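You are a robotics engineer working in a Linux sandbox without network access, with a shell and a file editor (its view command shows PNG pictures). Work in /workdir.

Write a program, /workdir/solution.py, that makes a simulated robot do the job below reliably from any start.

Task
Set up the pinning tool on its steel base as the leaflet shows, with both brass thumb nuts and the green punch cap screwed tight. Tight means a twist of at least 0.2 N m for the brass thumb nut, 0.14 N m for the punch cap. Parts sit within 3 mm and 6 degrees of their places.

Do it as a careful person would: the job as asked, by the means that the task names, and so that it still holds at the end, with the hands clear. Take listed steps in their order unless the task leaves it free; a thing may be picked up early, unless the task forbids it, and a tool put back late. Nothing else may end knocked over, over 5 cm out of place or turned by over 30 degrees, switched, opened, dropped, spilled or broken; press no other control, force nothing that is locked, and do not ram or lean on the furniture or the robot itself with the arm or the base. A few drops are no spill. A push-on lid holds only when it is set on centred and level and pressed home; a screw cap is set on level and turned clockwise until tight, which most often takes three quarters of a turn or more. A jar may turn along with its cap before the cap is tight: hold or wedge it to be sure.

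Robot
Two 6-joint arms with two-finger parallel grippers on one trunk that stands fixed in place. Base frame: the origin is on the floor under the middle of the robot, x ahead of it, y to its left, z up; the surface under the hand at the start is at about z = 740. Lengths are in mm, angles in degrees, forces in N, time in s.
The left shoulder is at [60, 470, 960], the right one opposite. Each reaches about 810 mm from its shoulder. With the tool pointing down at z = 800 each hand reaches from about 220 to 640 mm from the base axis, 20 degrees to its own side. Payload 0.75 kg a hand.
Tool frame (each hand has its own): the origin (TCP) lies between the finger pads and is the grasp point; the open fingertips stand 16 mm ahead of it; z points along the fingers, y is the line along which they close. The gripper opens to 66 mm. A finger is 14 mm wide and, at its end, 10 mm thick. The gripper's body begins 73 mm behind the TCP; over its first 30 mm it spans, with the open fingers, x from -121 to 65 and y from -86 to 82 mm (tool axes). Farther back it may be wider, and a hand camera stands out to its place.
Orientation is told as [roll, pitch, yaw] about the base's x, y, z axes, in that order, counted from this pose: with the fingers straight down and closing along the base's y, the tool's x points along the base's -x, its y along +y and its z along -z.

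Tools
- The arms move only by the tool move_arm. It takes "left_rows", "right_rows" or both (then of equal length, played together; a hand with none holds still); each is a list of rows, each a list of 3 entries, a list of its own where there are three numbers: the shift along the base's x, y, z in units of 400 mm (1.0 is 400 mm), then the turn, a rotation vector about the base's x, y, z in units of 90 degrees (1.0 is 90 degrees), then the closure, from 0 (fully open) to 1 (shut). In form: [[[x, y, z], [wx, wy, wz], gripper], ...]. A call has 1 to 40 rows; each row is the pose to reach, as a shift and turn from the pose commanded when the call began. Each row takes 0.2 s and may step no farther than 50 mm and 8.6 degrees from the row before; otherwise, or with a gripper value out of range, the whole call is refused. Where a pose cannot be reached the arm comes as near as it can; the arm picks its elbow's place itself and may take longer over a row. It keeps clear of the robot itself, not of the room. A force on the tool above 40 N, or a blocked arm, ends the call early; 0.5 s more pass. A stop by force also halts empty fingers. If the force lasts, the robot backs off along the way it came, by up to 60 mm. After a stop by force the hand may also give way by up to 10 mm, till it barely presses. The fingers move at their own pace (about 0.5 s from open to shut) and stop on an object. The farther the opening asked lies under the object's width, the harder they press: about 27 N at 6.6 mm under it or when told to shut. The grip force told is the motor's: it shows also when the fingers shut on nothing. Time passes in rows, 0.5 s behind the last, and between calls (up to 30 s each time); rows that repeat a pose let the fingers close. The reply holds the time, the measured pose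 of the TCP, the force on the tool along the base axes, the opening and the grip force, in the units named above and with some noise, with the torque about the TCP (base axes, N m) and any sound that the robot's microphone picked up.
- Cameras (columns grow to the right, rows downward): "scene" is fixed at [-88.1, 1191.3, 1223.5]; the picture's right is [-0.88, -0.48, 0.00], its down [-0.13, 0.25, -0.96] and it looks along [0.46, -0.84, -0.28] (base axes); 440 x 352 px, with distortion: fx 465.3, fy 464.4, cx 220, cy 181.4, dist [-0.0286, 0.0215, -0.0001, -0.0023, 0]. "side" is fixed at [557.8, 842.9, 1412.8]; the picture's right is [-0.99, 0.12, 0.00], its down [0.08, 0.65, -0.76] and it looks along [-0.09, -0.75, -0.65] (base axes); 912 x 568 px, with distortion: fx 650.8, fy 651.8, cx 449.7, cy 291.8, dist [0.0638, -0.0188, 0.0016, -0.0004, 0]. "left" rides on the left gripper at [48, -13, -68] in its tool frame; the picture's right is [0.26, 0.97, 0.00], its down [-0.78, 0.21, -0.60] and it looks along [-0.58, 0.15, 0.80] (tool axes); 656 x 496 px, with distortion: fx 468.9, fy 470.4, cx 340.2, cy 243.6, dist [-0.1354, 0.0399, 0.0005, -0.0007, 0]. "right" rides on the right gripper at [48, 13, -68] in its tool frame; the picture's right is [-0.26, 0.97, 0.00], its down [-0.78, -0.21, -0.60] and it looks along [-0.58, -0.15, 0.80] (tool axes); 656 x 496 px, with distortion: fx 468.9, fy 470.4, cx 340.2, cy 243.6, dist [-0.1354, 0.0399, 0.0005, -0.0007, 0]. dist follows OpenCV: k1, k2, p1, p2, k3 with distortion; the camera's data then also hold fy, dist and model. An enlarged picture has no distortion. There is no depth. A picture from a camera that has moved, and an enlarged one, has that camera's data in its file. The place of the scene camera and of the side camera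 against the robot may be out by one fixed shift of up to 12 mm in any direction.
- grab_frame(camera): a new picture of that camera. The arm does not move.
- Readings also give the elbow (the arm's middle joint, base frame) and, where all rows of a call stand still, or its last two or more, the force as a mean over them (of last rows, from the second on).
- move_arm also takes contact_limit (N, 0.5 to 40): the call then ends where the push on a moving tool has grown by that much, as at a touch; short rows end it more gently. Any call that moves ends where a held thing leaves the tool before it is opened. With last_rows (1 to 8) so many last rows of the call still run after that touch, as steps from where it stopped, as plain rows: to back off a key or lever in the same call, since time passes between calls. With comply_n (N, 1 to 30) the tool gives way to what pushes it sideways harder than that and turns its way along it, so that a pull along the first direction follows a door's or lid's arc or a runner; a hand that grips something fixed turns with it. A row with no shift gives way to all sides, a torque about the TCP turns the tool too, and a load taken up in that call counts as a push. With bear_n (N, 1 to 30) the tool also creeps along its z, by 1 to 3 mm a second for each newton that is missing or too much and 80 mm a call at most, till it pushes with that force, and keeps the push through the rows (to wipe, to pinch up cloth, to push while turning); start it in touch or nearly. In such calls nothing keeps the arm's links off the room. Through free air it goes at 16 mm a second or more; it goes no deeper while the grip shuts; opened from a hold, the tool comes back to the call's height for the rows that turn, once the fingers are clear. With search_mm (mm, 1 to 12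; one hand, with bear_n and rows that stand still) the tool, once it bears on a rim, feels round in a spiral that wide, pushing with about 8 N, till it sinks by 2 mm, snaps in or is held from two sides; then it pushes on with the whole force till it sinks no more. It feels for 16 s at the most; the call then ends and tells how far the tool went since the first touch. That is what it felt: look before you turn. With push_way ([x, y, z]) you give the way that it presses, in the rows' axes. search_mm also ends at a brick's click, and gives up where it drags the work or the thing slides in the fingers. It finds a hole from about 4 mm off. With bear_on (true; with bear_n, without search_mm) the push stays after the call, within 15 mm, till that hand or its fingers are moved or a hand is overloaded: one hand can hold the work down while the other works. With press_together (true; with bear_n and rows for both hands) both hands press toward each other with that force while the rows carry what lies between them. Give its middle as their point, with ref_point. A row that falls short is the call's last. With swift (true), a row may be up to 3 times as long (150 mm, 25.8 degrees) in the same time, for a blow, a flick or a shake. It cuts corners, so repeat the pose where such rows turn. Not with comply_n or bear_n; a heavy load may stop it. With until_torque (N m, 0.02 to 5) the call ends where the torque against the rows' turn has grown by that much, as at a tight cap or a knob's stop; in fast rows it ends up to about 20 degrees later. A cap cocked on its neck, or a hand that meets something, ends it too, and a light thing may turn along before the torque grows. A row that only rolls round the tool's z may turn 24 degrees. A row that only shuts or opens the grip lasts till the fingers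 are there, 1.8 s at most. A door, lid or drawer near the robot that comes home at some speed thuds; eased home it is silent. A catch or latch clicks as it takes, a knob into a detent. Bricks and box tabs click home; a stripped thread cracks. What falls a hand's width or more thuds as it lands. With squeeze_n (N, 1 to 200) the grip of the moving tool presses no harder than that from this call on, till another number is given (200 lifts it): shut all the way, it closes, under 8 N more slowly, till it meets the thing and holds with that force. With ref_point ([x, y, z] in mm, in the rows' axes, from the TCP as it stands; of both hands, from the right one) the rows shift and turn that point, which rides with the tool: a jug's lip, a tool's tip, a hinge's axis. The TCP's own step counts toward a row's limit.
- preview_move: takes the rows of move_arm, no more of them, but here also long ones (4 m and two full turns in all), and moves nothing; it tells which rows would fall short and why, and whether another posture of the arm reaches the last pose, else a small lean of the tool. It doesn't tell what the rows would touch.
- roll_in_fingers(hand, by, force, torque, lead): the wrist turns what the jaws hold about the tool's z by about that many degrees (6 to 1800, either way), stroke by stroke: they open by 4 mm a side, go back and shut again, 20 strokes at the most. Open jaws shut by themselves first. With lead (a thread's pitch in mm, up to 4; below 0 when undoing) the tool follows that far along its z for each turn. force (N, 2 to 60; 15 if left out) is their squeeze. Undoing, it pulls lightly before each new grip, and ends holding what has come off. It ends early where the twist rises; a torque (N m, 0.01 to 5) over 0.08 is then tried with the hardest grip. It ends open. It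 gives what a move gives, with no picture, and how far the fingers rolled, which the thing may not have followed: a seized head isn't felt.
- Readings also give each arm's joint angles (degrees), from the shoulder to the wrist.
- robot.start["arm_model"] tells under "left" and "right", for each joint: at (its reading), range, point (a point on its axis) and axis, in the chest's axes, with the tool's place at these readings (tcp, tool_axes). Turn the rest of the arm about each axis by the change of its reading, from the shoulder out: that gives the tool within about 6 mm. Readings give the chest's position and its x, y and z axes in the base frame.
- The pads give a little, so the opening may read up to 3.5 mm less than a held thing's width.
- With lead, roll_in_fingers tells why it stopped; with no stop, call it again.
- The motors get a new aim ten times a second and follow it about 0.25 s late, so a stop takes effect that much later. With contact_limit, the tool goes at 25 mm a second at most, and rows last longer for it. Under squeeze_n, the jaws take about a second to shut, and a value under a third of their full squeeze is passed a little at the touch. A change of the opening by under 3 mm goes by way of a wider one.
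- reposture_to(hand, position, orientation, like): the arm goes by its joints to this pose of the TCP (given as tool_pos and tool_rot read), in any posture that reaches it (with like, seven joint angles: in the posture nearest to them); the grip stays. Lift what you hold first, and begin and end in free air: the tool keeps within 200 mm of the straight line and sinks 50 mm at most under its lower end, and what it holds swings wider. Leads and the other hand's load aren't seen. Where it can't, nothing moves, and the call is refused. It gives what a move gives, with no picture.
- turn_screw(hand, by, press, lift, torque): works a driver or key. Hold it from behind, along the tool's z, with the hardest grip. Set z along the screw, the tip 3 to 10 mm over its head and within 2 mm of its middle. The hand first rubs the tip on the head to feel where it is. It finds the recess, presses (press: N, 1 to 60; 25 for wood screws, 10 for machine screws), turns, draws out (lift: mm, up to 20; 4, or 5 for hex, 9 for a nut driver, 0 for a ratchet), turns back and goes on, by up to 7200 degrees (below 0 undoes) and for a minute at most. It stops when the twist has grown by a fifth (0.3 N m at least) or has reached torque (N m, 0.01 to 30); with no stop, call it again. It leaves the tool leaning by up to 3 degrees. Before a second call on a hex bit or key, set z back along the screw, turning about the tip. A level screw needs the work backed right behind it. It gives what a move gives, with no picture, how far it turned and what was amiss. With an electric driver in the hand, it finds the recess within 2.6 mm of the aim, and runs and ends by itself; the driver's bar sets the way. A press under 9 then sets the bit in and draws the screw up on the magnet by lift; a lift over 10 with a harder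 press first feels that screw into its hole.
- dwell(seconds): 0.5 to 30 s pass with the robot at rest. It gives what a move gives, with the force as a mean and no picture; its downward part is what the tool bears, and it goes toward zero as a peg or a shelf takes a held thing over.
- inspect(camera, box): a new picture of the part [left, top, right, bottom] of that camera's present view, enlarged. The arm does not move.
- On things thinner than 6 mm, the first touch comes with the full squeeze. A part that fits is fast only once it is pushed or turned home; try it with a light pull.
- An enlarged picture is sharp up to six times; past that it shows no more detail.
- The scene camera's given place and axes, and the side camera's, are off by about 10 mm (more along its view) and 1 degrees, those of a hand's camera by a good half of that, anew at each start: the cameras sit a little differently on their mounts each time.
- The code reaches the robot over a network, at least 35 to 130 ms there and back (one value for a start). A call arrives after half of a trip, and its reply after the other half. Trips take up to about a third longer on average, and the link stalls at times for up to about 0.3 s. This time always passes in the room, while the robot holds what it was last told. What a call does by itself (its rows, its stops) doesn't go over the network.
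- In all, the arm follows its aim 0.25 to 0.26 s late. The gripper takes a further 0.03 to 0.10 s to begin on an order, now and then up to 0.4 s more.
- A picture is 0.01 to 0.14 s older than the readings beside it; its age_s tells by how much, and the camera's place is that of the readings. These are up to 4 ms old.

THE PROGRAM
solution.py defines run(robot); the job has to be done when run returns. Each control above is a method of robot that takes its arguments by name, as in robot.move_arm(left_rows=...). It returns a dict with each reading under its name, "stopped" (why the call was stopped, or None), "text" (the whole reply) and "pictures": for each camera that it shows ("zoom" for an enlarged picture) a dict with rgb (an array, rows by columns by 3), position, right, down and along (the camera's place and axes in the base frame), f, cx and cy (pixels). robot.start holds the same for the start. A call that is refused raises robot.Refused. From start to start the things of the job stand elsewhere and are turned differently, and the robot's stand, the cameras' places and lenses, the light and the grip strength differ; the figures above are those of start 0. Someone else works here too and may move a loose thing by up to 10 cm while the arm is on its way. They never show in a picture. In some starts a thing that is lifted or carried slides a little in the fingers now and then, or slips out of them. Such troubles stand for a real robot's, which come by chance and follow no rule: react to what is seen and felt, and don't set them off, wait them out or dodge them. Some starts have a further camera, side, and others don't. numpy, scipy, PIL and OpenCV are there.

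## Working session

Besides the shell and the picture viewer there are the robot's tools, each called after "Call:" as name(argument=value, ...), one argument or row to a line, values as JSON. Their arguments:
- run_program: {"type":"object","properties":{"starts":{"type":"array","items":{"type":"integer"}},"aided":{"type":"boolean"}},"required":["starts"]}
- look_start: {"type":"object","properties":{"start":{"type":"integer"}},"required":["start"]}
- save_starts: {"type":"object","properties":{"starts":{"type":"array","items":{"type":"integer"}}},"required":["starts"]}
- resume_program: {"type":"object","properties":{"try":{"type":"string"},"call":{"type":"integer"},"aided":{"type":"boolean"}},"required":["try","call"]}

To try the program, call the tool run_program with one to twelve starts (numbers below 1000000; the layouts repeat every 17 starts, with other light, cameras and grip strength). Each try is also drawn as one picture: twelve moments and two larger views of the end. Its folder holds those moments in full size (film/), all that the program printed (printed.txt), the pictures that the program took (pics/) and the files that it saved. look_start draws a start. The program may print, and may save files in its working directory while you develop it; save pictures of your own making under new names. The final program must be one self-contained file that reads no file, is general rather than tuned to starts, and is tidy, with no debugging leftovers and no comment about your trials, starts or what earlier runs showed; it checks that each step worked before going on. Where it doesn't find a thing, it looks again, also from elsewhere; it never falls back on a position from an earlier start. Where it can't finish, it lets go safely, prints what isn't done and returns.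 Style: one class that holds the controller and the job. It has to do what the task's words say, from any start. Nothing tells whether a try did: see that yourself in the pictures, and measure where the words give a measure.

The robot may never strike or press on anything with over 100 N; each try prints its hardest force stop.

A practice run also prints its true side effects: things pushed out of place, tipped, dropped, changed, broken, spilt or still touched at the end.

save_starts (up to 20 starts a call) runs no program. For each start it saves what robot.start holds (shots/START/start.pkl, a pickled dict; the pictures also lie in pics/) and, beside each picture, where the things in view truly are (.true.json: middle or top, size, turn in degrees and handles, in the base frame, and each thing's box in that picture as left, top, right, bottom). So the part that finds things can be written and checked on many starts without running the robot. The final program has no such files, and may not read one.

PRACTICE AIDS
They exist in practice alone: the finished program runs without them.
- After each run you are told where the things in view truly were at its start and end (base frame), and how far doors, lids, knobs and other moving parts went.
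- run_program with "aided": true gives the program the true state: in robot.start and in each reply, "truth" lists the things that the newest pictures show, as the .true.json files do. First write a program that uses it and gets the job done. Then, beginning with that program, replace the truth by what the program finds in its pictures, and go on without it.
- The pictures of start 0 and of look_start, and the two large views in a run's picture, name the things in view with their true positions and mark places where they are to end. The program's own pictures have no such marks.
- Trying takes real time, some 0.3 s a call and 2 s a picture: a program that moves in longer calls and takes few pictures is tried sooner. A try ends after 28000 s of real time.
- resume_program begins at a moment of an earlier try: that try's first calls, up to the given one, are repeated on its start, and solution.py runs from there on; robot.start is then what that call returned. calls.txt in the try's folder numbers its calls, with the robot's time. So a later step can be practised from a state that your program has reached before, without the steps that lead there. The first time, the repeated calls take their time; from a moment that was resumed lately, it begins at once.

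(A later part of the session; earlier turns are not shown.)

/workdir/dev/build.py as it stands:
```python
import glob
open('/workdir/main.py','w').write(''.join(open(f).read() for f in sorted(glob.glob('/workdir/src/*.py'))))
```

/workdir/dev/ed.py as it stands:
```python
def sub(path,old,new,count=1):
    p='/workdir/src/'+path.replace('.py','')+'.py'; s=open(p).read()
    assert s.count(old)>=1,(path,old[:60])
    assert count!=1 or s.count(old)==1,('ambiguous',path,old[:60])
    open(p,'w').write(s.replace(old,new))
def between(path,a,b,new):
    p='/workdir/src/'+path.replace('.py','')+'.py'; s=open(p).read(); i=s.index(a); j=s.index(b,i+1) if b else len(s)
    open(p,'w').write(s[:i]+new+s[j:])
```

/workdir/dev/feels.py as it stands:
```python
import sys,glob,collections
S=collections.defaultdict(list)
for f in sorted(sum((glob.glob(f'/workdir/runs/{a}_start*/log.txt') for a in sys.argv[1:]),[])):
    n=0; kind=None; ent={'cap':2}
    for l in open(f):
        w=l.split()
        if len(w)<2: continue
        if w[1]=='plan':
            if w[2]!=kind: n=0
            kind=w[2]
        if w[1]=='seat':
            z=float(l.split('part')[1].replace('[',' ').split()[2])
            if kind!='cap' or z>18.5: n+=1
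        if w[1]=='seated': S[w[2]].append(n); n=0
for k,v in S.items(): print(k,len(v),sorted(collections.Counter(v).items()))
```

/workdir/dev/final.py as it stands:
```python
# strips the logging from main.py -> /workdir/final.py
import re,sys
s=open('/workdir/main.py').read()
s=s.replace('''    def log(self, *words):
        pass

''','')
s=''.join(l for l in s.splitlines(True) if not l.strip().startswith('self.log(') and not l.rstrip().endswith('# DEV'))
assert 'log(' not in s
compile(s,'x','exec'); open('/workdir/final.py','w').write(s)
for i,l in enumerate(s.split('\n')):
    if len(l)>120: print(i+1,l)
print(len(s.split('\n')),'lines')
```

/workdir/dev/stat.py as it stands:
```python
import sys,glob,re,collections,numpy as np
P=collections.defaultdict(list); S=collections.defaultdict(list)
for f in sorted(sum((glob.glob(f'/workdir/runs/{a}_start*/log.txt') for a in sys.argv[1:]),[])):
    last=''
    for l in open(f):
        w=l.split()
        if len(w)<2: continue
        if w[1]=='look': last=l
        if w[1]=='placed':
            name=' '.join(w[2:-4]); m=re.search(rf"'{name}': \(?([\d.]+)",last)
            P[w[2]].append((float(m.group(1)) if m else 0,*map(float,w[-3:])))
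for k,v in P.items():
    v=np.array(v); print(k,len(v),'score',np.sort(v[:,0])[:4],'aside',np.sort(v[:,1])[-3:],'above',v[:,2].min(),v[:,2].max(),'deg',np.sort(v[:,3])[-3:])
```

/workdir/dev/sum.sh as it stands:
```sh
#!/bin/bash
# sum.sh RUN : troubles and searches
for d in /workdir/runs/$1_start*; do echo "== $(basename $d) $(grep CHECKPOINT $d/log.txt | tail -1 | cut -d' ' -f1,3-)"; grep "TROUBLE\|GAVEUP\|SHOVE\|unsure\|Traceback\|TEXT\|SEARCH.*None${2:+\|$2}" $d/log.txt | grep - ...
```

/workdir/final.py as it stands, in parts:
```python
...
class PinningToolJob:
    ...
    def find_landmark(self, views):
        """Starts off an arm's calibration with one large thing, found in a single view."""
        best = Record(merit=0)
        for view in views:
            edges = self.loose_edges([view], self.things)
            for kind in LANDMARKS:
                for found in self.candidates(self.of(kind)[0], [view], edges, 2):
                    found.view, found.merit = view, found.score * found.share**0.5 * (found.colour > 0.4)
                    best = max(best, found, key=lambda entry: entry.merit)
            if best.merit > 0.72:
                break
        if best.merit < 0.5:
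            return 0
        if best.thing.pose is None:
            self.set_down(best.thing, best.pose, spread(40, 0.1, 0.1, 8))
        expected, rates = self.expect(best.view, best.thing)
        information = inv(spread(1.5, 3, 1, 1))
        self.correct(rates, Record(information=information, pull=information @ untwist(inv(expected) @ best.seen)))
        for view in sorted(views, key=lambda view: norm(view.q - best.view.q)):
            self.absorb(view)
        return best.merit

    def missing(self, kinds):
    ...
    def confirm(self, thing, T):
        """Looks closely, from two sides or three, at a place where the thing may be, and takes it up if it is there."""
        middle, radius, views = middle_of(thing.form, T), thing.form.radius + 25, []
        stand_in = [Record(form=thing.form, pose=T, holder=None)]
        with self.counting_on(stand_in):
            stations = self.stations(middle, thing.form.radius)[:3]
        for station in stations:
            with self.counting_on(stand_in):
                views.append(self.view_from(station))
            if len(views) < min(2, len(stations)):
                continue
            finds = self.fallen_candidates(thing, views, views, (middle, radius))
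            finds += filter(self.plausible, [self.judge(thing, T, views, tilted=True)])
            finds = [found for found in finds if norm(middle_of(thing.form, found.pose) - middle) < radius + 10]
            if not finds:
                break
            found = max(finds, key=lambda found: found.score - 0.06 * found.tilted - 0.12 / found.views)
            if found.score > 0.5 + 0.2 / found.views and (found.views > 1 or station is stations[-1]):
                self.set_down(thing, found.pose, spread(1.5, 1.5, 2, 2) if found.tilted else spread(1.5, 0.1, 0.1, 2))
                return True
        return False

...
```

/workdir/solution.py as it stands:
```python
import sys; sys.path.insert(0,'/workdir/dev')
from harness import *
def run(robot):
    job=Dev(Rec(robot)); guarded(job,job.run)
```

Call:
run_program(
  starts=[94,95,96,97,98,99,100,101,102,103,104,105],
  aided=true,
)

```text
start 94: the program ran to its end; ended at 1325 s after 662 calls; force stops 0; side effects: none; picture: runs/032_start94/film.png
truly, at the start (base frame, mm): tool base middle [450.0, 126.0, 768.0], turned -86.0 degrees; nest block middle [398.0, -57.0, 746.0], turned 90.0 degrees; anvil bush middle [347.0, 191.0, 752.0], turned 128.0 degrees; strap clamp middle [384.0, -242.0, 744.0], turned 8.0 degrees; guide pillar middle [576.0, 368.0, 788.0], turned -90.0 degrees; die spring middle [461.0, 295.0, 760.0], turned -178.0 degrees; strap clamp middle [362.0, 40.0, 744.0], turned -88.0 degrees; guide pillar middle [576.0, 252.0, 788.0], turned -90.0 degrees; die spring middle [417.0, 279.0, 760.0], turned 107.0 degrees; top bar middle [550.0, -72.0, 752.0], turned -179.0 degrees; punch middle [533.0, 428.0, 746.0], turned -92.0 degrees; brass thumb nut middle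 [561.0, 127.0, 747.0], turned -102.0 degrees; brass thumb nut middle [422.0, 339.0, 747.0], turned -85.0 degrees; punch cap middle [325.0, -28.0, 757.0], turned 126.0 degrees; yellow plug middle [355.0, -309.0, 746.0], turned 0.0 degrees; blue plug middle [390.0, -321.0, 746.0], turned 0.0 degrees
truly, at the end (base frame, mm): tool base middle [447.0, 130.0, 768.0], turned -87.0 degrees; nest block middle [444.0, 129.0, 766.0], turned -87.0 degrees; anvil bush middle [461.0, 130.0, 772.0], turned 131.0 degrees; strap clamp middle [429.0, 73.0, 776.0], turned -87.0 degrees; guide pillar middle [466.0, 200.0, 788.0], turned -76.0 degrees; die spring middle [466.0, 200.0, 780.0], turned -157.0 degrees; strap clamp middle [423.0, 184.0, 776.0], turned -86.0 degrees; guide pillar middle [473.0, 64.0, 788.0], turned -100.0 degrees; die spring middle [472.0, 64.0, 780.0], turned 98.0 degrees; top bar middle [469.0, 133.0, 812.0], turned -88.0 degrees; punch middle [461.0, 132.0, 812.0], turned 164.0 degrees; brass thumb nut middle [428.0, 73.0, 788.0], turned -151.0 degrees; brass thumb nut middle [422.0, 184.0, 788.0], turned -134.0 degrees; punch cap middle [461.0, 132.0, 832.0], turned 147.0 degrees; jack board middle [285.0, 735.0, 748.0], turned -98.0 degrees; yellow plug middle [355.0, -309.0, 746.0], turned 0.0 degrees

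start 95: the program ran to its end; ended at 1401 s after 672 calls; force stops 0; side effects: none; picture: runs/032_start95/film.png
truly, at the start (base frame, mm): tool base middle [367.0, 96.0, 768.0], turned -100.0 degrees; nest block middle [437.0, -180.0, 746.0], turned -75.0 degrees; anvil bush middle [515.0, 262.0, 752.0], turned 161.0 degrees; strap clamp middle [357.0, -240.0, 744.0], turned -116.0 degrees; guide pillar middle [576.0, 318.0, 788.0], turned -90.0 degrees; die spring middle [520.0, 393.0, 760.0], turned -169.0 degrees; strap clamp middle [391.0, -85.0, 744.0], turned -1.0 degrees; guide pillar middle [576.0, 202.0, 788.0], turned -90.0 degrees; die spring middle [466.0, 131.0, 760.0], turned -145.0 degrees; top bar middle [532.0, -42.0, 752.0], turned 84.0 degrees; punch middle [454.0, 273.0, 746.0], turned 90.0 degrees; brass thumb nut middle [541.0, 106.0, 747.0], turned -120.0 degrees; brass thumb nut middle [488.0, 203.0, 747.0], turned 175.0 degrees; punch cap middle [343.0, 347.0, 757.0], turned 14.0 degrees; yellow plug middle [355.0, -359.0, 746.0], turned 0.0 degrees; blue plug middle [390.0, -371.0, 746.0], turned 0.0 degrees
truly, at the end (base frame, mm): tool base middle [366.0, 98.0, 768.0], turned -101.0 degrees; nest block middle [363.0, 98.0, 766.0], turned -101.0 degrees; anvil bush middle [380.0, 95.0, 772.0], turned 120.0 degrees; strap clamp middle [354.0, 157.0, 776.0], turned 79.0 degrees; guide pillar middle [401.0, 161.0, 788.0], turned -90.0 degrees; die spring middle [374.0, 27.0, 780.0], turned 171.0 degrees; strap clamp middle [334.0, 46.0, 776.0], turned -101.0 degrees; guide pillar middle [374.0, 28.0, 788.0], turned -104.0 degrees; die spring middle [401.0, 161.0, 780.0], turned -114.0 degrees; top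 bar middle [388.0, 95.0, 812.0], turned -102.0 degrees; punch middle [380.0, 97.0, 812.0], turned -52.0 degrees; brass thumb nut middle [334.0, 47.0, 788.0], turned 177.0 degrees; brass thumb nut middle [355.0, 157.0, 788.0], turned -141.0 degrees; punch cap middle [380.0, 97.0, 832.0], turned -34.0 degrees; jack board middle [285.0, 685.0, 748.0], turned -98.0 degrees; yellow plug middle [355.0, -359.0, 746.0], turned 0.0 degrees
truly, parts that move: brown mailer right inner wall turns from 90 (shut) to 0 (open) degrees: 0 at the start, 0 to 0 on the way, 0 at the end

start 96: the program ran to its end; ended at 1471 s after 749 calls; force stops 0; side effects: none; picture: runs/032_start96/film.png
truly, at the start (base frame, mm): tool base middle [385.0, 136.0, 768.0], turned -78.0 degrees; nest block middle [413.0, -121.0, 746.0], turned -125.0 degrees; anvil bush middle [359.0, 293.0, 752.0], turned 13.0 degrees; strap clamp middle [357.0, -13.0, 744.0], turned 48.0 degrees; guide pillar middle [526.0, 368.0, 788.0], turned -90.0 degrees; die spring middle [293.0, 310.0, 760.0], turned 66.0 degrees; strap clamp middle [440.0, -2.0, 744.0], turned -150.0 degrees; guide pillar middle [526.0, 252.0, 788.0], turned -90.0 degrees; die spring middle [432.0, 416.0, 760.0], turned 37.0 degrees; top bar middle [568.0, -237.0, 752.0], turned 6.0 degrees; punch middle [277.0, 161.0, 746.0], turned -27.0 degrees; brass thumb nut middle [591.0, 398.0, 747.0], turned -161.0 degrees; brass thumb nut middle [659.0, -141.0, 747.0], turned 6.0 degrees; punch cap middle [428.0, 350.0, 757.0], turned 74.0 degrees; white plug middle [412.0, -309.0, 746.0], turned -180.0 degrees; blue plug middle [340.0, -321.0, 746.0], turned 0.0 degrees
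truly, at the end (base frame, mm): tool base middle [384.0, 137.0, 768.0], turned -79.0 degrees; nest block middle [381.0, 137.0, 766.0], turned -79.0 degrees; anvil bush middle [397.0, 141.0, 772.0], turned -5.0 degrees; strap clamp middle [352.0, 188.0, 776.0], turned 100.0 degrees; guide pillar middle [417.0, 74.0, 788.0], turned -92.0 degrees; die spring middle [417.0, 74.0, 780.0], turned 80.0 degrees; strap clamp middle [373.0, 79.0, 776.0], turned -78.0 degrees; guide pillar middle [394.0, 208.0, 788.0], turned -69.0 degrees; die spring middle [394.0, 208.0, 780.0], turned -39.0 degrees; top bar middle [406.0, 141.0, 812.0], turned -81.0 degrees; punch middle [398.0, 140.0, 812.0], turned 156.0 degrees; brass thumb nut middle [352.0, 188.0, 788.0], turned 58.0 degrees; brass thumb nut middle [373.0, 78.0, 788.0], turned 10.0 degrees; punch cap middle [398.0, 140.0, 832.0], turned 57.0 degrees; jack board middle [235.0, 735.0, 748.0], turned -98.0 degrees; red plug middle [375.0, -333.0, 746.0], turned 0.0 degrees

start 97: the program ran to its end; ended at 1520 s after 717 calls; force stops 0; side effects: none; picture: runs/032_start97/film.png
truly, at the start (base frame, mm): tool base middle [376.0, 272.0, 768.0], turned 169.0 degrees; nest block middle [302.0, 80.0, 746.0], turned 79.0 degrees; anvil bush middle [399.0, 513.0, 752.0], turned -140.0 degrees; strap clamp middle [405.0, -173.0, 744.0], turned 146.0 degrees; guide pillar middle [526.0, 418.0, 788.0], turned -90.0 degrees; die spring middle [446.0, 446.0, 760.0], turned -84.0 degrees; strap clamp middle [558.0, -137.0, 744.0], turned 10.0 degrees; guide pillar middle [526.0, 302.0, 788.0], turned -90.0 degrees; die spring middle [412.0, 45.0, 760.0], turned 100.0 degrees; top bar middle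 [504.0, -3.0, 752.0], turned 82.0 degrees; punch middle [424.0, 392.0, 746.0], turned 95.0 degrees; brass thumb nut middle [405.0, 103.0, 747.0], turned 55.0 degrees; brass thumb nut middle [413.0, -93.0, 747.0], turned 116.0 degrees; punch cap middle [372.0, 172.0, 757.0], turned 87.0 degrees; yellow plug middle [305.0, -259.0, 746.0], turned 0.0 degrees; blue plug middle [340.0, -271.0, 746.0], turned 0.0 degrees
truly, at the end (base frame, mm): tool base middle [375.0, 275.0, 768.0], turned 170.0 degrees; nest block middle [376.0, 277.0, 766.0], turned 170.0 degrees; anvil bush middle [373.0, 261.0, 772.0], turned 105.0 degrees; strap clamp middle [324.0, 306.0, 776.0], turned -10.0 degrees; guide pillar middle [438.0, 240.0, 788.0], turned -157.0 degrees; die spring middle [305.0, 266.0, 780.0], turned -96.0 degrees; strap clamp middle [434.0, 286.0, 776.0], turned 170.0 degrees; guide pillar middle [304.0, 266.0, 788.0], turned -179.0 degrees; die spring middle [438.0, 240.0, 780.0], turned 104.0 degrees; top bar middle [371.0, 253.0, 812.0], turned 168.0 degrees; punch middle [373.0, 261.0, 812.0], turned -175.0 degrees; brass thumb nut middle [434.0, 286.0, 788.0], turned 87.0 degrees; brass thumb nut middle [324.0, 306.0, 788.0], turned -8.0 degrees; punch cap middle [373.0, 261.0, 832.0], turned 111.0 degrees; jack board middle [235.0, 785.0, 748.0], turned -98.0 degrees; red plug middle [375.0, -283.0, 746.0], turned 0.0 degrees

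start 98: the program ran to its end; ended at 1279 s after 656 calls; force stops 0; side effects: none; picture: runs/032_start98/film.png
truly, at the start (base frame, mm): tool base middle [406.0, 30.0, 768.0], turned -94.0 degrees; nest block middle [342.0, -271.0, 746.0], turned 147.0 degrees; anvil bush middle [548.0, -20.0, 752.0], turned -52.0 degrees; strap clamp middle [381.0, -123.0, 744.0], turned -112.0 degrees; guide pillar middle [526.0, 268.0, 788.0], turned -90.0 degrees; die spring middle [462.0, 174.0, 760.0], turned -9.0 degrees; strap clamp middle [622.0, -238.0, 744.0], turned -7.0 degrees; guide pillar middle [526.0, 152.0, 788.0], turned -90.0 degrees; die spring middle [554.0, 38.0, 760.0], turned 89.0 degrees; top bar middle [504.0, -184.0, 752.0], turned 101.0 degrees; punch middle [374.0, 259.0, 746.0], turned -170.0 degrees; brass thumb nut middle [303.0, 34.0, 747.0], turned 93.0 degrees; brass thumb nut middle [368.0, 188.0, 747.0], turned -155.0 degrees; punch cap middle [454.0, 260.0, 757.0], turned -33.0 degrees; leaflet middle [680.0, 48.0, 873.0], turned -89.0 degrees; yellow plug middle [305.0, -409.0, 746.0], turned 0.0 degrees
truly, at the end (base frame, mm): tool base middle [404.0, 28.0, 768.0], turned -94.0 degrees; nest block middle [400.0, 29.0, 766.0], turned -95.0 degrees; anvil bush middle [417.0, 27.0, 772.0], turned -41.0 degrees; strap clamp middle [377.0, -25.0, 776.0], turned -94.0 degrees; guide pillar middle [432.0, 95.0, 788.0], turned -83.0 degrees; die spring middle [432.0, 94.0, 780.0], turned 1.0 degrees; strap clamp middle [386.0, 86.0, 776.0], turned 86.0 degrees; guide pillar middle [419.0, -41.0, 788.0], turned -106.0 degrees; die spring middle [419.0, -41.0, 780.0], turned 87.0 degrees; top bar middle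 [426.0, 27.0, 812.0], turned -96.0 degrees; punch middle [418.0, 28.0, 812.0], turned 119.0 degrees; brass thumb nut middle [377.0, -26.0, 788.0], turned 112.0 degrees; brass thumb nut middle [386.0, 86.0, 788.0], turned 149.0 degrees; punch cap middle [418.0, 28.0, 832.0], turned -57.0 degrees; jack board middle [235.0, 635.0, 748.0], turned -98.0 degrees; blue plug middle [340.0, -421.0, 746.0], turned 0.0 degrees
truly, parts that move: brown mailer right lid wing turns from 90 (shut) to 0 (open) degrees: 0 at the start, 0 to 0 on the way, 0 at the end; brown mailer right back ear turns from 90 (shut) to 0 (open) degrees: 0 at the start, 0 to 0 on the way, 0 at the end; brown mailer right inner wall turns from 90 (shut) to 0 (open) degrees: 0 at the start, 0 to 0 on the way, 0 at the end

start 99: the program ran to its end; ended at 1349 s after 668 calls; force stops 0; side effects: none; picture: runs/032_start99/film.png
truly, at the start (base frame, mm): tool base middle [433.0, -40.0, 768.0], turned -100.0 degrees; nest block middle [584.0, -3.0, 746.0], turned -8.0 degrees; anvil bush middle [493.0, 101.0, 752.0], turned 145.0 degrees; strap clamp middle [335.0, -191.0, 744.0], turned -93.0 degrees; guide pillar middle [576.0, 268.0, 788.0], turned -90.0 degrees; die spring middle [430.0, 287.0, 760.0], turned 144.0 degrees; strap clamp middle [408.0, -228.0, 744.0], turned 109.0 degrees; guide pillar middle [576.0, 152.0, 788.0], turned -90.0 degrees; die spring middle [358.0, 97.0, 760.0], turned 21.0 degrees; top bar middle [583.0, -295.0, 752.0], turned 103.0 degrees; punch middle [378.0, 183.0, 746.0], turned 97.0 degrees; brass thumb nut middle [542.0, 71.0, 747.0], turned 9.0 degrees; brass thumb nut middle [596.0, -86.0, 747.0], turned -79.0 degrees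; punch cap middle [477.0, 182.0, 757.0], turned 127.0 degrees; blue plug middle [390.0, -421.0, 746.0], turned 0.0 degrees; yellow plug middle [355.0, -409.0, 746.0], turned 0.0 degrees
truly, at the end (base frame, mm): tool base middle [431.0, -39.0, 768.0], turned -100.0 degrees; nest block middle [428.0, -38.0, 766.0], turned -100.0 degrees; anvil bush middle [445.0, -42.0, 772.0], turned 135.0 degrees; strap clamp middle [420.0, 20.0, 776.0], turned -100.0 degrees; guide pillar middle [465.0, 24.0, 788.0], turned -112.0 degrees; die spring middle [440.0, -110.0, 780.0], turned 6.0 degrees; strap clamp middle [400.0, -89.0, 776.0], turned -100.0 degrees; guide pillar middle [440.0, -109.0, 788.0], turned -112.0 degrees; die spring middle [466.0, 24.0, 780.0], turned 52.0 degrees; top bar middle [453.0, -43.0, 812.0], turned -101.0 degrees; punch middle [445.0, -41.0, 812.0], turned -26.0 degrees; brass thumb nut middle [420.0, 20.0, 788.0], turned -137.0 degrees; brass thumb nut middle [400.0, -90.0, 788.0], turned -90.0 degrees; punch cap middle [445.0, -41.0, 832.0], turned 107.0 degrees; yellow plug middle [355.0, -409.0, 746.0], turned 0.0 degrees; blue plug middle [390.0, -421.0, 746.0], turned 0.0 degrees
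truly, parts that move: brown mailer right inner wall turns from 90 (shut) to 0 (open) degrees: 0 at the start, 0 to 0 on the way, 0 at the end

start 100: the program ran to its end; ended at 1355 s after 675 calls; force stops 0; side effects: none; picture: runs/032_start100/film.png
truly, at the start (base frame, mm): tool base middle [327.0, 57.0, 768.0], turned 88.0 degrees; nest block middle [343.0, -189.0, 746.0], turned -148.0 degrees; anvil bush middle [619.0, 322.0, 752.0], turned -135.0 degrees; strap clamp middle [500.0, -2.0, 744.0], turned 157.0 degrees; guide pillar middle [526.0, 268.0, 788.0], turned -90.0 degrees; die spring middle [370.0, 308.0, 760.0], turned -127.0 degrees; strap clamp middle [489.0, -99.0, 744.0], turned -152.0 degrees; guide pillar middle [526.0, 152.0, 788.0], turned -90.0 degrees; die spring middle [586.0, 238.0, 760.0], turned 96.0 degrees; top bar middle [549.0, -293.0, 752.0], turned -2.0 degrees; punch middle [555.0, 68.0, 746.0], turned 96.0 degrees; brass thumb nut middle [446.0, 63.0, 747.0], turned -145.0 degrees; brass thumb nut middle [391.0, 198.0, 747.0], turned -100.0 degrees; punch cap middle [444.0, 219.0, 757.0], turned 11.0 degrees; brown mailer right inner wall middle [255.0, 756.0, 741.0], turned to 0.0 degrees (shut 90.0, open 0.0); brown mailer right wall top middle [255.0, 790.0, 741.0], turned to 0.0 degrees (shut 90.0, open 0.0)
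truly, at the end (base frame, mm): tool base middle [327.0, 57.0, 768.0], turned 88.0 degrees; nest block middle [330.0, 57.0, 766.0], turned 88.0 degrees; anvil bush middle [313.0, 58.0, 772.0], turned 177.0 degrees; strap clamp middle [351.0, 113.0, 776.0], turned 87.0 degrees; guide pillar middle [301.0, -10.0, 788.0], turned -81.0 degrees; die spring middle [301.0, -10.0, 780.0], turned 128.0 degrees; strap clamp middle [346.0, 0.0, 776.0], turned -92.0 degrees; guide pillar middle [308.0, 126.0, 788.0], turned -82.0 degrees; die spring middle [308.0, 126.0, 780.0], turned 76.0 degrees; top bar middle [305.0, 58.0, 812.0], turned 86.0 degrees; punch middle [313.0, 57.0, 812.0], turned -65.0 degrees; brass thumb nut middle [346.0, 1.0, 788.0], turned 159.0 degrees; brass thumb nut middle [351.0, 112.0, 788.0], turned 161.0 degrees; punch cap middle [313.0, 57.0, 832.0], turned -24.0 degrees; blue plug middle [340.0, -421.0, 746.0], turned 0.0 degrees; red plug middle [375.0, -433.0, 746.0], turned 0.0 degrees
truly, parts that move: brown mailer right inner wall turns from 90 (shut) to 0 (open) degrees: 0 at the start, 0 to 0 on the way, 0 at the end; brown mailer right wall top turns from 90 (shut) to 0 (open) degrees: 0 at the start, 0 to 0 on the way, 0 at the end

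start 101: the program ran to its end; ended at 1397 s after 695 calls; force stops 0; side effects: none; picture: runs/032_start101/film.png
truly, at the start (base frame, mm): tool base middle [379.0, 28.0, 768.0], turned -83.0 degrees; nest block middle [329.0, -197.0, 746.0], turned 84.0 degrees; anvil bush middle [526.0, 444.0, 752.0], turned 58.0 degrees; strap clamp middle [476.0, 161.0, 744.0], turned -110.0 degrees; guide pillar middle [526.0, 368.0, 788.0], turned -90.0 degrees; die spring middle [389.0, 175.0, 760.0], turned -35.0 degrees; strap clamp middle [397.0, -127.0, 744.0], turned -119.0 degrees; guide pillar middle [526.0, 252.0, 788.0], turned -90.0 degrees; die spring middle [547.0, 116.0, 760.0], turned 18.0 degrees; top bar middle [280.0, 37.0, 752.0], turned 95.0 degrees; punch middle [557.0, 179.0, 746.0], turned -16.0 degrees; brass thumb nut middle [441.0, 397.0, 747.0], turned -49.0 degrees; brass thumb nut middle [491.0, 47.0, 747.0], turned 20.0 degrees; punch cap middle [324.0, 320.0, 757.0], turned 142.0 degrees; yellow plug middle [305.0, -309.0, 746.0], turned 0.0 degrees; blue plug middle [340.0, -321.0, 746.0], turned 0.0 degrees
truly, at the end (base frame, mm): tool base middle [377.0, 29.0, 768.0], turned -83.0 degrees; nest block middle [374.0, 28.0, 766.0], turned -83.0 degrees; anvil bush middle [391.0, 31.0, 772.0], turned 34.0 degrees; strap clamp middle [349.0, 82.0, 776.0], turned -83.0 degrees; guide pillar middle [406.0, -35.0, 788.0], turned -119.0 degrees; die spring middle [391.0, 100.0, 780.0], turned -103.0 degrees; strap clamp middle [361.0, -29.0, 776.0], turned -84.0 degrees; guide pillar middle [392.0, 100.0, 788.0], turned -72.0 degrees; die spring middle [406.0, -36.0, 780.0], turned 25.0 degrees; top bar middle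 [398.0, 33.0, 812.0], turned -85.0 degrees; punch middle [390.0, 32.0, 812.0], turned -49.0 degrees; brass thumb nut middle [349.0, 82.0, 788.0], turned -137.0 degrees; brass thumb nut middle [361.0, -30.0, 788.0], turned 129.0 degrees; punch cap middle [390.0, 32.0, 832.0], turned 121.0 degrees; jack board middle [235.0, 735.0, 748.0], turned -98.0 degrees; red plug middle [375.0, -333.0, 746.0], turned 0.0 degrees

start 102: the program ran to its end; ended at 1408 s after 711 calls; force stops 0; side effects: none; picture: runs/032_start102/film.png
truly, at the start (base frame, mm): tool base middle [476.0, 100.0, 768.0], turned -90.0 degrees; nest block middle [460.0, -108.0, 746.0], turned -151.0 degrees; anvil bush middle [400.0, 46.0, 752.0], turned 151.0 degrees; strap clamp middle [554.0, -101.0, 744.0], turned 108.0 degrees; guide pillar middle [626.0, 368.0, 788.0], turned -90.0 degrees; die spring middle [725.0, 444.0, 760.0], turned 57.0 degrees; strap clamp middle [393.0, -20.0, 744.0], turned -4.0 degrees; guide pillar middle [626.0, 252.0, 788.0], turned -90.0 degrees; die spring middle [449.0, 222.0, 760.0], turned 41.0 degrees; top bar middle [628.0, -72.0, 752.0], turned -92.0 degrees; punch middle [608.0, 67.0, 746.0], turned 46.0 degrees; brass thumb nut middle [718.0, 356.0, 747.0], turned -101.0 degrees; brass thumb nut middle [398.0, 235.0, 747.0], turned 66.0 degrees; punch cap middle [456.0, 315.0, 757.0], turned 75.0 degrees; jack board middle [335.0, 735.0, 748.0], turned -98.0 degrees; brown mailer right inner wall middle [355.0, 856.0, 741.0], turned to 0.0 degrees (shut 90.0, open 0.0)
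truly, at the end (base frame, mm): tool base middle [472.0, 102.0, 768.0], turned -89.0 degrees; nest block middle [469.0, 102.0, 766.0], turned -89.0 degrees; anvil bush middle [486.0, 102.0, 772.0], turned 92.0 degrees; strap clamp middle [451.0, 45.0, 776.0], turned 92.0 degrees; guide pillar middle [495.0, 170.0, 788.0], turned -78.0 degrees; die spring middle [494.0, 34.0, 780.0], turned 35.0 degrees; strap clamp middle [450.0, 158.0, 776.0], turned -89.0 degrees; guide pillar middle [494.0, 34.0, 788.0], turned -101.0 degrees; die spring middle [494.0, 170.0, 780.0], turned 163.0 degrees; top bar middle [494.0, 102.0, 812.0], turned -91.0 degrees; punch middle [486.0, 103.0, 812.0], turned -22.0 degrees; brass thumb nut middle [451.0, 46.0, 788.0], turned -179.0 degrees; brass thumb nut middle [449.0, 158.0, 788.0], turned -14.0 degrees; punch cap middle [486.0, 103.0, 832.0], turned 60.0 degrees; jack board middle [335.0, 735.0, 748.0], turned -98.0 degrees; yellow plug middle [405.0, -309.0, 746.0], turned 0.0 degrees
truly, parts that move: brown mailer right inner wall turns from 90 (shut) to 0 (open) degrees: 0 at the start, 0 to 0 on the way, 0 at the end

start 103: the program ran to its end; ended at 1565 s after 748 calls; force stops 0; side effects: none; picture: runs/032_start103/film.png
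truly, at the start (base frame, mm): tool base middle [455.0, 145.0, 768.0], turned -62.0 degrees; nest block middle [423.0, -67.0, 746.0], turned 103.0 degrees; anvil bush middle [615.0, 342.0, 752.0], turned -175.0 degrees; strap clamp middle [317.0, 182.0, 744.0], turned 86.0 degrees; guide pillar middle [576.0, 418.0, 788.0], turned -90.0 degrees; die spring middle [590.0, 233.0, 760.0], turned -83.0 degrees; strap clamp middle [450.0, -186.0, 744.0], turned -51.0 degrees; guide pillar middle [576.0, 302.0, 788.0], turned -90.0 degrees; die spring middle [479.0, 421.0, 760.0], turned -175.0 degrees; top bar middle [568.0, -119.0, 752.0], turned -90.0 degrees; punch middle [466.0, 296.0, 746.0], turned -58.0 degrees; brass thumb nut middle [386.0, 368.0, 747.0], turned -149.0 degrees; brass thumb nut middle [496.0, -24.0, 747.0], turned -168.0 degrees; punch cap middle [320.0, 386.0, 757.0], turned -96.0 degrees; yellow plug middle [355.0, -259.0, 746.0], turned 0.0 degrees; blue plug middle [390.0, -271.0, 746.0], turned 0.0 degrees
truly, at the end (base frame, mm): tool base middle [451.0, 149.0, 768.0], turned -64.0 degrees; nest block middle [448.0, 148.0, 766.0], turned -64.0 degrees; anvil bush middle [463.0, 155.0, 772.0], turned 163.0 degrees; strap clamp middle [407.0, 189.0, 776.0], turned 116.0 degrees; guide pillar middle [499.0, 96.0, 788.0], turned -121.0 degrees; die spring middle [499.0, 97.0, 780.0], turned -84.0 degrees; strap clamp middle [456.0, 89.0, 776.0], turned 117.0 degrees; guide pillar middle [442.0, 220.0, 788.0], turned -54.0 degrees; die spring middle [442.0, 220.0, 780.0], turned 112.0 degrees; top bar middle [471.0, 158.0, 812.0], turned -66.0 degrees; punch middle [464.0, 154.0, 812.0], turned 158.0 degrees; brass thumb nut middle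 [406.0, 189.0, 788.0], turned 153.0 degrees; brass thumb nut middle [455.0, 89.0, 788.0], turned 132.0 degrees; punch cap middle [464.0, 155.0, 832.0], turned -118.0 degrees; jack board middle [285.0, 785.0, 748.0], turned -98.0 degrees; blue plug middle [390.0, -271.0, 746.0], turned 0.0 degrees

start 104: the program ran to its end; ended at 1483 s after 716 calls; force stops 0; side effects: none; picture: runs/032_start104/film.png
truly, at the start (base frame, mm): tool base middle [426.0, 0.0, 768.0], turned -90.0 degrees; nest block middle [355.0, -211.0, 746.0], turned 99.0 degrees; anvil bush middle [342.0, -13.0, 752.0], turned -1.0 degrees; strap clamp middle [371.0, -322.0, 744.0], turned 94.0 degrees; guide pillar middle [576.0, 268.0, 788.0], turned -90.0 degrees; die spring middle [350.0, 269.0, 760.0], turned 87.0 degrees; strap clamp middle [486.0, -341.0, 744.0], turned 81.0 degrees; guide pillar middle [576.0, 152.0, 788.0], turned -90.0 degrees; die spring middle [506.0, 200.0, 760.0], turned 165.0 degrees; top bar middle [495.0, -200.0, 752.0], turned 94.0 degrees; punch middle [329.0, 88.0, 746.0], turned -71.0 degrees; brass thumb nut middle [596.0, 48.0, 747.0], turned -119.0 degrees; brass thumb nut middle [397.0, 264.0, 747.0], turned 164.0 degrees; punch cap middle [522.0, -44.0, 757.0], turned 44.0 degrees; yellow plug middle [355.0, -409.0, 746.0], turned 0.0 degrees; blue plug middle [390.0, -421.0, 746.0], turned 0.0 degrees
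truly, at the end (base frame, mm): tool base middle [423.0, 1.0, 768.0], turned -91.0 degrees; nest block middle [420.0, 2.0, 766.0], turned -91.0 degrees; anvil bush middle [436.0, 1.0, 772.0], turned -15.0 degrees; strap clamp middle [400.0, -54.0, 776.0], turned 90.0 degrees; guide pillar middle [446.0, 69.0, 788.0], turned -79.0 degrees; die spring middle [446.0, 69.0, 780.0], turned 157.0 degrees; strap clamp middle [401.0, 57.0, 776.0], turned -91.0 degrees; guide pillar middle [443.0, -67.0, 788.0], turned -102.0 degrees; die spring middle [443.0, -67.0, 780.0], turned 168.0 degrees; top bar middle [444.0, 1.0, 812.0], turned -92.0 degrees; punch middle [436.0, 2.0, 812.0], turned -25.0 degrees; brass thumb nut middle [400.0, -54.0, 788.0], turned -135.0 degrees; brass thumb nut middle [401.0, 58.0, 788.0], turned -134.0 degrees; punch cap middle [436.0, 2.0, 832.0], turned 72.0 degrees; jack board middle [285.0, 635.0, 748.0], turned -98.0 degrees; yellow plug middle [355.0, -409.0, 746.0], turned 0.0 degrees
truly, parts that move: brown mailer right inner wall turns from 90 (shut) to 0 (open) degrees: 0 at the start, 0 to 0 on the way, 0 at the end

start 105: the program ran to its end; ended at 1451 s after 715 calls; force stops 0; side effects: none; picture: runs/032_start105/film.png
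truly, at the start (base frame, mm): tool base middle [412.0, 84.0, 768.0], turned 176.0 degrees; nest block middle [313.0, -189.0, 746.0], turned 111.0 degrees; anvil bush middle [438.0, 431.0, 752.0], turned -71.0 degrees; strap clamp middle [282.0, -7.0, 744.0], turned -93.0 degrees; guide pillar middle [476.0, 368.0, 788.0], turned -90.0 degrees; die spring middle [411.0, 279.0, 760.0], turned -170.0 degrees; strap clamp middle [434.0, -81.0, 744.0], turned -135.0 degrees; guide pillar middle [476.0, 252.0, 788.0], turned -90.0 degrees; die spring middle [276.0, 128.0, 760.0], turned -156.0 degrees; top bar middle [467.0, -193.0, 752.0], turned 16.0 degrees; punch middle [319.0, 357.0, 746.0], turned -1.0 degrees; brass thumb nut middle [282.0, 267.0, 747.0], turned -79.0 degrees; brass thumb nut middle [339.0, 208.0, 747.0], turned -178.0 degrees; punch cap middle [631.0, 401.0, 757.0], turned 64.0 degrees; leaflet middle [631.0, 120.0, 873.0], turned -87.0 degrees; white plug middle [362.0, -309.0, 746.0], turned -180.0 degrees
truly, at the end (base frame, mm): tool base middle [409.0, 88.0, 768.0], turned 177.0 degrees; nest block middle [410.0, 91.0, 766.0], turned 178.0 degrees; anvil bush middle [409.0, 74.0, 772.0], turned -104.0 degrees; strap clamp middle [467.0, 107.0, 776.0], turned 177.0 degrees; guide pillar middle [340.0, 71.0, 788.0], turned -173.0 degrees; die spring middle [476.0, 61.0, 780.0], turned 174.0 degrees; strap clamp middle [355.0, 112.0, 776.0], turned 177.0 degrees; guide pillar middle [476.0, 61.0, 788.0], turned -127.0 degrees; die spring middle [340.0, 70.0, 780.0], turned 111.0 degrees; top bar middle [408.0, 66.0, 812.0], turned 175.0 degrees; punch middle [409.0, 74.0, 812.0], turned -42.0 degrees; brass thumb nut middle [355.0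, 113.0, 788.0], turned -142.0 degrees; brass thumb nut middle [466.0, 107.0, 788.0], turned 9.0 degrees; punch cap middle [409.0, 74.0, 832.0], turned -50.0 degrees; red plug middle [325.0, -333.0, 746.0], turned 0.0 degrees; blue plug middle [290.0, -321.0, 746.0], turned 0.0 degrees
```

```bash
cd /workdir; cp final.py solution.py; cd dev; N=12 ./sum.sh 032 2>&1 | cut -c1-200; python3 feels.py 032; python3 stat.py 032; grep -h tightened ../runs/032*/log.txt | sed 's/np.float64//g; s/[()]//g' | awk '{ $1=""; print }' | python3 -c "
import sys,re
for k in('nut','cap'):
    pass
L=[l for l in sys.stdin]
for k in('nut','cap'):
    print(k,sorted(round(max(map(float,re.findall(r'-?\d+\.\d+',l))),2) for l in L if k in l))
"
```

```text
== 032_start100 675 end t 1355.20 cpu 147.02 MB 287
82 TROUBLE the clamp 1 is not where it was 
== 032_start101 695 end t 1397.20 cpu 141.82 MB 294
== 032_start102 711 end t 1408.20 cpu 157.08 MB 284
== 032_start103 748 end t 1565.00 cpu 216.86 MB 352
309 TROUBLE the nut 2 is not where it was 
== 032_start104 716 end t 1483.40 cpu 152.95 MB 303
== 032_start105 715 end t 1450.80 cpu 182.64 MB 346
== 032_start94 662 end t 1325.10 cpu 154.44 MB 296
145 unsure clamp 1 True 0.55 -3.06 2.42
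== 032_start95 672 end t 1401.10 cpu 142.97 MB 290
== 032_start96 749 end t 1471.10 cpu 176.63 MB 299
60 TROUBLE the nest is not where it was 
== 032_start97 717 end t 1519.50 cpu 198.04 MB 345
== 032_start98 656 end t 1279.00 cpu 138.34 MB 288
== 032_start99 668 end t 1348.60 cpu 140.60 MB 292
nest 12 [(1, 12)]
bush 12 [(1, 12)]
clamp 24 [(1, 24)]
nut 24 [(1, 24)]
pillar 24 [(1, 23), (2, 1)]
spring 24 [(1, 24)]
bar 12 [(1, 12)]
punch 12 [(1, 12)]
cap 12 [(1, 8), (2, 3), (5, 1)]
nest 12 score [0.85 0.85 0.86 0.86] aside [0.51 0.52 0.66] above -0.78 -0.3 deg [0.42 0.51 0.68]
bush 12 score [0.84 0.84 0.85 0.86] aside [0.32 0.34 0.41] above -0.51 0.33 deg [0.4  0.49 0.81]
clamp 24 score [0.76 0.81 0.85 0.85] aside [0.82 0.99 1.03] above -1.61 0.21 deg [1.83 1.87 2.33]
nut 48 score [0.67 0.71 0.74 0.74] aside [0.33 0.39 0.49] above -0.88 7.61 deg [0.71 0.72 0.87]
pillar 24 score [0.8 0.8 0.8 0.8] aside [0.6  0.64 0.64] above -1.57 0.13 deg [0.29 0.33 0.35]
spring 24 score [0.7  0.72 0.73 0.74] aside [1.09 1.13 1.21] above -0.7 0.17 deg [1.68 2.97 3.29]
bar 12 score [0.72 0.76 0.77 0.78] aside [1.04 1.04 1.65] above -1.04 0.22 deg [0.83 0.83 0.98]
punch 12 score [0.77 0.79 0.79 0.8 ] aside [0.23 0.34 0.39] above -1.14 1.33 deg [0.86 0.87 0.91]
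cap 24 score [0.72 0.73 0.73 0.74] aside [0.75 0.81 1.22] above 0.83 6.6 deg [1.08 1.09 1.62]
nut [0.27, 0.27, 0.29, 0.29, 0.29, 0.29, 0.29, 0.3, 0.3, 0.3, 0.3, 0.31, 0.31, 0.31, 0.32, 0.32, 0.32, 0.32, 0.33, 0.34, 0.34, 0.35, 0.36, 0.37]
cap [0.2, 0.2, 0.2, 0.21, 0.22, 0.23, 0.23, 0.23, 0.24, 0.25, 0.25, 0.3]
```

```bash
cd /workdir/dev; cat > e1.py <<'E'
from ed import *
sub('e_find','''"""Starts off an arm's calibration with one large thing, found in a single view."""''','''"""Starts off an arm's calibration with one large thing, found in a single view; tells whether it could."""''')
sub('e_find','''        if best.merit < 0.5:
            return 0''','''        if best.merit < 0.5:
            return False''')
sub('e_find','        return best.merit\n','        return True\n')
E
python3 e1.py; cd ..; python3 dev/build.py; python3 dev/final.py; diff dev/final_v1.py final.py; grep -n "log\|DEV\|print\|open(" final.py; python3 -m pyflakes final.py 2>&1 | head; wc -l final.py; awk 'length>120' final.py | wc -l
```

```text
2036 lines
549a550,551
> # Polished parts mirror the mat, and show only this share of their own colour.
> MIRRORING = {"pillar": 0.4}
578c580
<     "bar": [((0, 0, 8), Y, 44, 6, 0), ((0, -8, 20), None, 20, 4.5, 12)],
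---
>     "bar": [((0, 0, 8), Y, 44, 6, 0), ((0, -8, 20), None, 20, 4.5, 35)],
623a626,627
> # The cells, 4 mm wide, of the map of the table.
> GROUND = np.mgrid[200:1000:4, -560:700:4]
633c637
<         self.table = 740.0
---
>         self.table, self.clutter = 740.0, np.zeros(GROUND[0].shape)
814c818
<             if result and result.score > needed and result.length > 0.6 * plain.length:
---
>             if result and result.score > needed and result.share > 0.6 * plain.share:
902c906
<         return view.colours[KINDS[kind][1]][inner[:, 1], inner[:, 0]].mean()
---
>         return view.colours[KINDS[kind][1]][inner[:, 1], inner[:, 0]].mean() / MIRRORING.get(kind, 1)
950,953c954,957
<         middle = middle_of(found.thing.form, found.pose)
<         lowest = apply(found.pose, found.thing.form.edges[:, :3])[:, 2].min()
<         sunk = np.inf if found.pose[2, 2] > 0.95 else 4
<         others = [] if found.thing.kind == "base" else self.known()
---
>         form, middle = found.thing.form, middle_of(found.thing.form, found.pose)
>         lowest = apply(found.pose, form.edges[:, :3])[:, 2].min()
>         sunk = np.inf if (form.round or found.thing.kind == "base") and found.pose[2, 2] > 0.95 else 4
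>         alike = [other for other in self.known() if 0.6 < other.form.radius / form.radius < 1.6]
956c960,967
<                 and all(norm(middle_of(other.form, self.place_of(other)) - middle) > 7 for other in others))
---
>                 and all(norm(middle_of(other.form, self.place_of(other)) - middle) > 7 for other in alike))
> 
>     def borrowed(self, found, views):
>         """The share of a find's outline that runs along the outlines of known things."""
>         lines = [trace(view, found.thing.form, inv(self.camera(view)[0]) @ found.pose, self.cover(view))
>                  for view in views]
>         shared = [self.explained(view, line.pixels, self.known()) for view, line in zip(views, lines)]
>         return np.average(np.concatenate(shared), weights=np.concatenate([line.lengths for line in lines]))
961a973,979
>     def shown_in(self, view, places, height):
>         """Which of the places, at this height over the table, a view shows; and where, and their pixels."""
>         seen = apply(inv(self.camera(view)[0]), np.c_[places, np.full(len(places), self.table + height)])
>         pixels = project(view, seen)
>         shown = np.flatnonzero(in_picture(view, pixels) & (seen[:, 2] > 20) & (norm(seen) < 650))
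>         return shown, seen[shown], pixels[shown].round().astype(int)
> 
964,965c982
<         points = np.c_[places, np.full(len(places), self.table)]
<         bare, shown = np.zeros((2, len(points)), bool)
---
>         bare, shown = np.zeros((2, len(places)), bool)
967,970c984,985
<             seen, mount = apply(inv(self.camera(view)[0]), points), self.arms[view.hand].mount
<             pixels = project(view, seen)
<             clear = in_picture(view, pixels) & (seen[:, 2] > 20) & (norm(seen) < 650)
<             clear[clear] = ~behind_fingers(view.width, mount[:3, 3], apply(mount, seen[clear]))
---
>             (which, seen, pixels), mount = self.shown_in(view, places, 0), self.arms[view.hand].mount
>             clear = ~behind_fingers(view.width, mount[:3, 3], apply(mount, seen))
972,973c987,988
<             bare[clear] |= mat[pixels[clear, 1].round().astype(int), pixels[clear, 0].round().astype(int)]
<             shown |= clear
---
>             bare[which] |= clear & mat[pixels[:, 1], pixels[:, 0]]
>             shown[which] |= clear
975a991,1005
>     def map_clutter(self, views):
>         """Notes where the table shows strong edges of no known thing: what lies there is to be left alone."""
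>         marked, shown = np.zeros((2, GROUND[0].size))
>         for view in views:
>             which, seen, pixels = self.shown_in(view, GROUND.reshape(2, -1).T, 5)
>             clear = (norm(seen) < 450) & ~self.cover(view, margin=14)(seen)
>             edges = cv2.dilate(np.uint8(view.field[..., 0] + view.field[..., 2] > 0.012), np.ones((7, 7)))
>             marked[which] += clear * edges[pixels[:, 1], pixels[:, 0]]
>             shown[which] += clear
>         self.clutter = cv2.GaussianBlur((marked / (shown + 0.5)).reshape(GROUND[0].shape), (0, 0), 1)
> 
>     def clutter_at(self, places):
>         cells = np.clip(np.round((places - GROUND[:, 0, 0]) / 4).astype(int), 0, np.array(GROUND[0].shape) - 1)
>         return self.clutter[cells[..., 0], cells[..., 1]]
> 
982,985c1012,1014
<         cell, grid = 4, np.mgrid[200:1000:4, -500:700:4]
<         bare, shown = self.mat_seen(views, grid.reshape(2, -1).T)
<         evidence = (1.5 * bare - 0.5 * shown).astype(np.float32).reshape(grid.shape[1:])
<         offsets = np.mgrid[-65:66, -65:66] * cell
---
>         cells, offsets = GROUND.reshape(2, -1).T, np.mgrid[-65:66, -65:66] * 4
>         bare, shown = self.mat_seen(views, cells)
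>         evidence = (1.5 * bare - 0.5 * shown).astype(np.float32).reshape(GROUND[0].shape)
994c1023
<                 best = (match.max(), pose([*grid.reshape(2, -1)[:, match.argmax()], self.table]) @ spin(Z, yaw - 90))
---
>                 best = (match.max(), pose([*cells[match.argmax()], self.table]) @ spin(Z, yaw - 90))
999c1028
<         """Starts off an arm's calibration with one large thing, found in a single view."""
---
>         """Starts off an arm's calibration with one large thing, found in a single view; tells whether it could."""
1010c1039
<             return 0
---
>             return False
1018c1047
<         return best.merit
---
>         return True
1079a1109
>         self.map_clutter(views)
1120c1150,1152
<             if not finds:
---
>             finds.sort(key=lambda found: 0.06 * found.tilted + 0.12 / found.views - found.score)
>             found = next((found for found in finds if self.borrowed(found, views) < 0.4), None)
>             if not found:
1122d1153
<             found = max(finds, key=lambda found: found.score - 0.06 * found.tilted - 0.12 / found.views)
1242,1243c1273,1274
<         """Moves the tool on a straight line to a pose nearby."""
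<         start = self.tool(hand)
---
>         """Moves the tool on a straight line to a pose nearby; all joints first take up their slack."""
>         start, q = self.tool(hand), self.arms[hand].q
1246,1247c1277,1279
<         self.drive(hand, [self.joints_for(hand, pose(shift * k / count) @ start @ pose(turn=turn * k / count))
<                           for k in range(1, count + 1)], pace)
---
>         aims = [self.joints_for(hand, pose(shift * k / count) @ start @ pose(turn=turn * k / count))
>                 for k in range(1, count + 1)]
>         self.drive(hand, [q + np.clip(aims[0] - q, -0.02 * DEG, 0.02 * DEG), *aims], pace)
1379c1411
<     def pose_costs(self, hand, tools, opening, thing, standoff=False):
---
>     def pose_costs(self, hand, tools, opening, thing, standoff=False, leeway=0):
1387c1419
<             q, gaps = np.degrees(q[fits]), self.clearance(tools[fits], balls, [thing], on_table=12)
---
>             q, gaps = np.degrees(q[fits]), self.clearance(tools[fits], balls, [thing], on_table=12) + leeway
1389a1422,1423
>             tips = apply(tools[fits], balls[:16, :3])
>             clutter = (self.clutter_at(tips[..., :2]) * (tips[..., 2] < self.table + 22)).max(1)
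1391c1425
<                            + (q[:, 3] / 30) ** 2 + (q[:, 5] / 120) ** 4
---
>                            + (q[:, 3] / 30) ** 2 + (q[:, 5] / 120) ** 4 + 100 * np.clip(clutter - 0.3, 0, 0.2)
1427a1462,1465
>             # On a tilted part the lower finger would meet the table, so the grip is shallower by that much.
>             tips = apply(tools, np.vstack([finger_corners(opening, side)[0] for side in (-1, 1)]))
>             shallower = np.maximum(self.table + 1 - tips[..., 2].min(-1), 0)
>             tools[..., :3, 3] += tools[..., :3, 2] * (shallower / tools[..., 2, 2])[..., None]
1429c1467,1468
<                 costs = self.pose_costs(hand, tools, opening, thing, standoff=True)
---
>                 costs = self.pose_costs(hand, tools, opening, thing, standoff=True, leeway=3.5 * cramped)
>                 costs += np.where(shallower < 6, shallower, np.inf)
1493,1494c1532,1533
<         """The cheapest carry that takes a part, much as it lies, to an easier spot on the mat."""
<         best = Record(total=np.inf)
---
>         """The cheapest carry that takes a part, much as it lies, to a spot on the mat where it is easily taken."""
>         best, retaking = Record(total=np.inf), {}
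1496c1535
<             upward = (thing.pose @ option.flip @ SYMMETRIES[thing.kind])[:, 2, :3]
---
>             upward = (self.place_of(thing) @ option.flip @ SYMMETRIES[thing.kind])[:, 2, :3]
1498,1501c1537,1544
<             stages = (self.free_places(thing, [rest])[:144, None] @ SYMMETRIES[thing.kind]).reshape(-1, 4, 4)
<             costs = option.cost + self.goal_costs(thing, option, stages) + np.linspace(0, 5, len(stages))
<             if len(stages) and costs.min() < best.total:
<                 best = varied(option, total=costs.min(), stage=stages[costs.argmin()])
---
>             stages = self.free_places(thing, [rest])[:144, None] @ SYMMETRIES[thing.kind]
>             costs = option.cost + self.goal_costs(thing, option, stages) + np.linspace(0, 5, len(stages))[:, None]
>             for row, own in sorted(zip(stages, costs), key=lambda entry: entry[1].min()):
>                 key = row[0].tobytes()
>                 if own.min() < best.total and key not in retaking:
>                     retaking[key] = min([40] + [pick.cost for pick in self.picks(thing, row[0])])
>                 if own.min() + retaking.get(key, 0) < best.total:
>                     best = varied(option, total=own.min() + retaking[key], stage=row[own.argmin()])
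1569a1613,1617
>     def room_to_slide(self, thing):
>         """How far a held part can sink before it leaves the fingers."""
>         top = apply(self.place_of(thing), thing.form.edges[:, :3])[:, 2].max()
>         return top - apply(self.tool(thing.holder), 16 * Z[None])[0, 2]
> 
1578c1626
<                          slides=np.arange(6, min(thing.form.radius, 25), 6))
---
>                          slides=np.arange(6, self.room_to_slide(thing) + 3, 6))
1611a1660
>             thing.doubted = True
1673,1675c1722,1727
<         hand = thing.holder
<         self.travel(hand, self.hover(thing, option.stage, 28))
<         self.steer(hand, self.hover(thing, option.stage, 12 if self.look_at_held(thing) else 28), 3)
---
>         hand, height = thing.holder, max(28, self.room_to_slide(thing) + 6)
>         self.travel(hand, self.hover(thing, option.stage, height))
>         if self.look_at_held(thing):
>             self.slide(hand, self.hover(thing, option.stage, 12))
>             self.learn(hand)
>             self.steer(hand, self.hover(thing, option.stage, 12), 3)
1729c1781,1782
<         self.travel(hand, self.hover(thing, self.seat_of(step) @ turn, step.entries[0] + 24))
---
>         height = step.entries[0] + max(24, self.room_to_slide(thing))
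>         self.travel(hand, self.hover(thing, self.seat_of(step) @ turn, height))
1852c1905
<         """After a mishap: notes what a hand has lost, puts back what it still holds, and doubts a base near by."""
---
>         """After a mishap: notes what a hand has lost, sets down what it still holds, and doubts a base near by."""
1865c1918,1930
<                 self.stage(thing, thing.taken)
---
>                 self.look_at_held(thing)
>                 option = self.plan_shift(thing, [varied(thing.taken, flip=UPRIGHT, grip=inv(thing.pose))])
>                 self.stage(thing, option if np.isfinite(option.total) else thing.taken)
> 
>     def let_down(self):
>         """Lowers what a hand still holds, just where it is, till it touches, and lets go of it."""
>         for hand, arm in self.arms.items():
>             thing = arm.held
>             if thing:
>                 self.lower(thing, pose([*self.place_of(thing)[:2, 3], self.table - 20]), 0, 6)
>                 self.bear(hand, 0)
>                 thing.doubted = True
>                 self.let_go(hand, thing.taken.opening)
1873c1938
<                 for _ in range(3):
---
>                 for remedy in (self.recover, self.recover, self.let_down, self.let_down):
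1875c1940
<                         self.recover()
---
>                         remedy()
1945,1949c2010,2011
<         """Sets down anything still held, if need be just where it is, and takes both hands away from the work."""
<         for hand, arm in self.arms.items():
<             if arm.held:
<                 self.lower(arm.held, pose([*self.place_of(arm.held)[:2, 3], self.table]), 0, 8)
<                 self.let_go(hand, arm.held.taken.opening)
---
>         """Sets down anything still held and takes both hands away from the work."""
>         self.let_down()
494:    patches = cv2.morphologyEx(np.uint8(~masks["mat"]), cv2.MORPH_OPEN, np.ones((5, 5)))
497:    masks["coils"] = cv2.morphologyEx(np.float32(masks["yellow"]), cv2.MORPH_CLOSE, np.ones((7, 7)))
2027:            print(f"Stopped: {trouble}. Not done: {', '.join(step.kind for step in steps)}.")
2031:            print(f"The hands are not clear: {trouble}.")
python3.13: No module named pyflakes
2035 final.py
0
```

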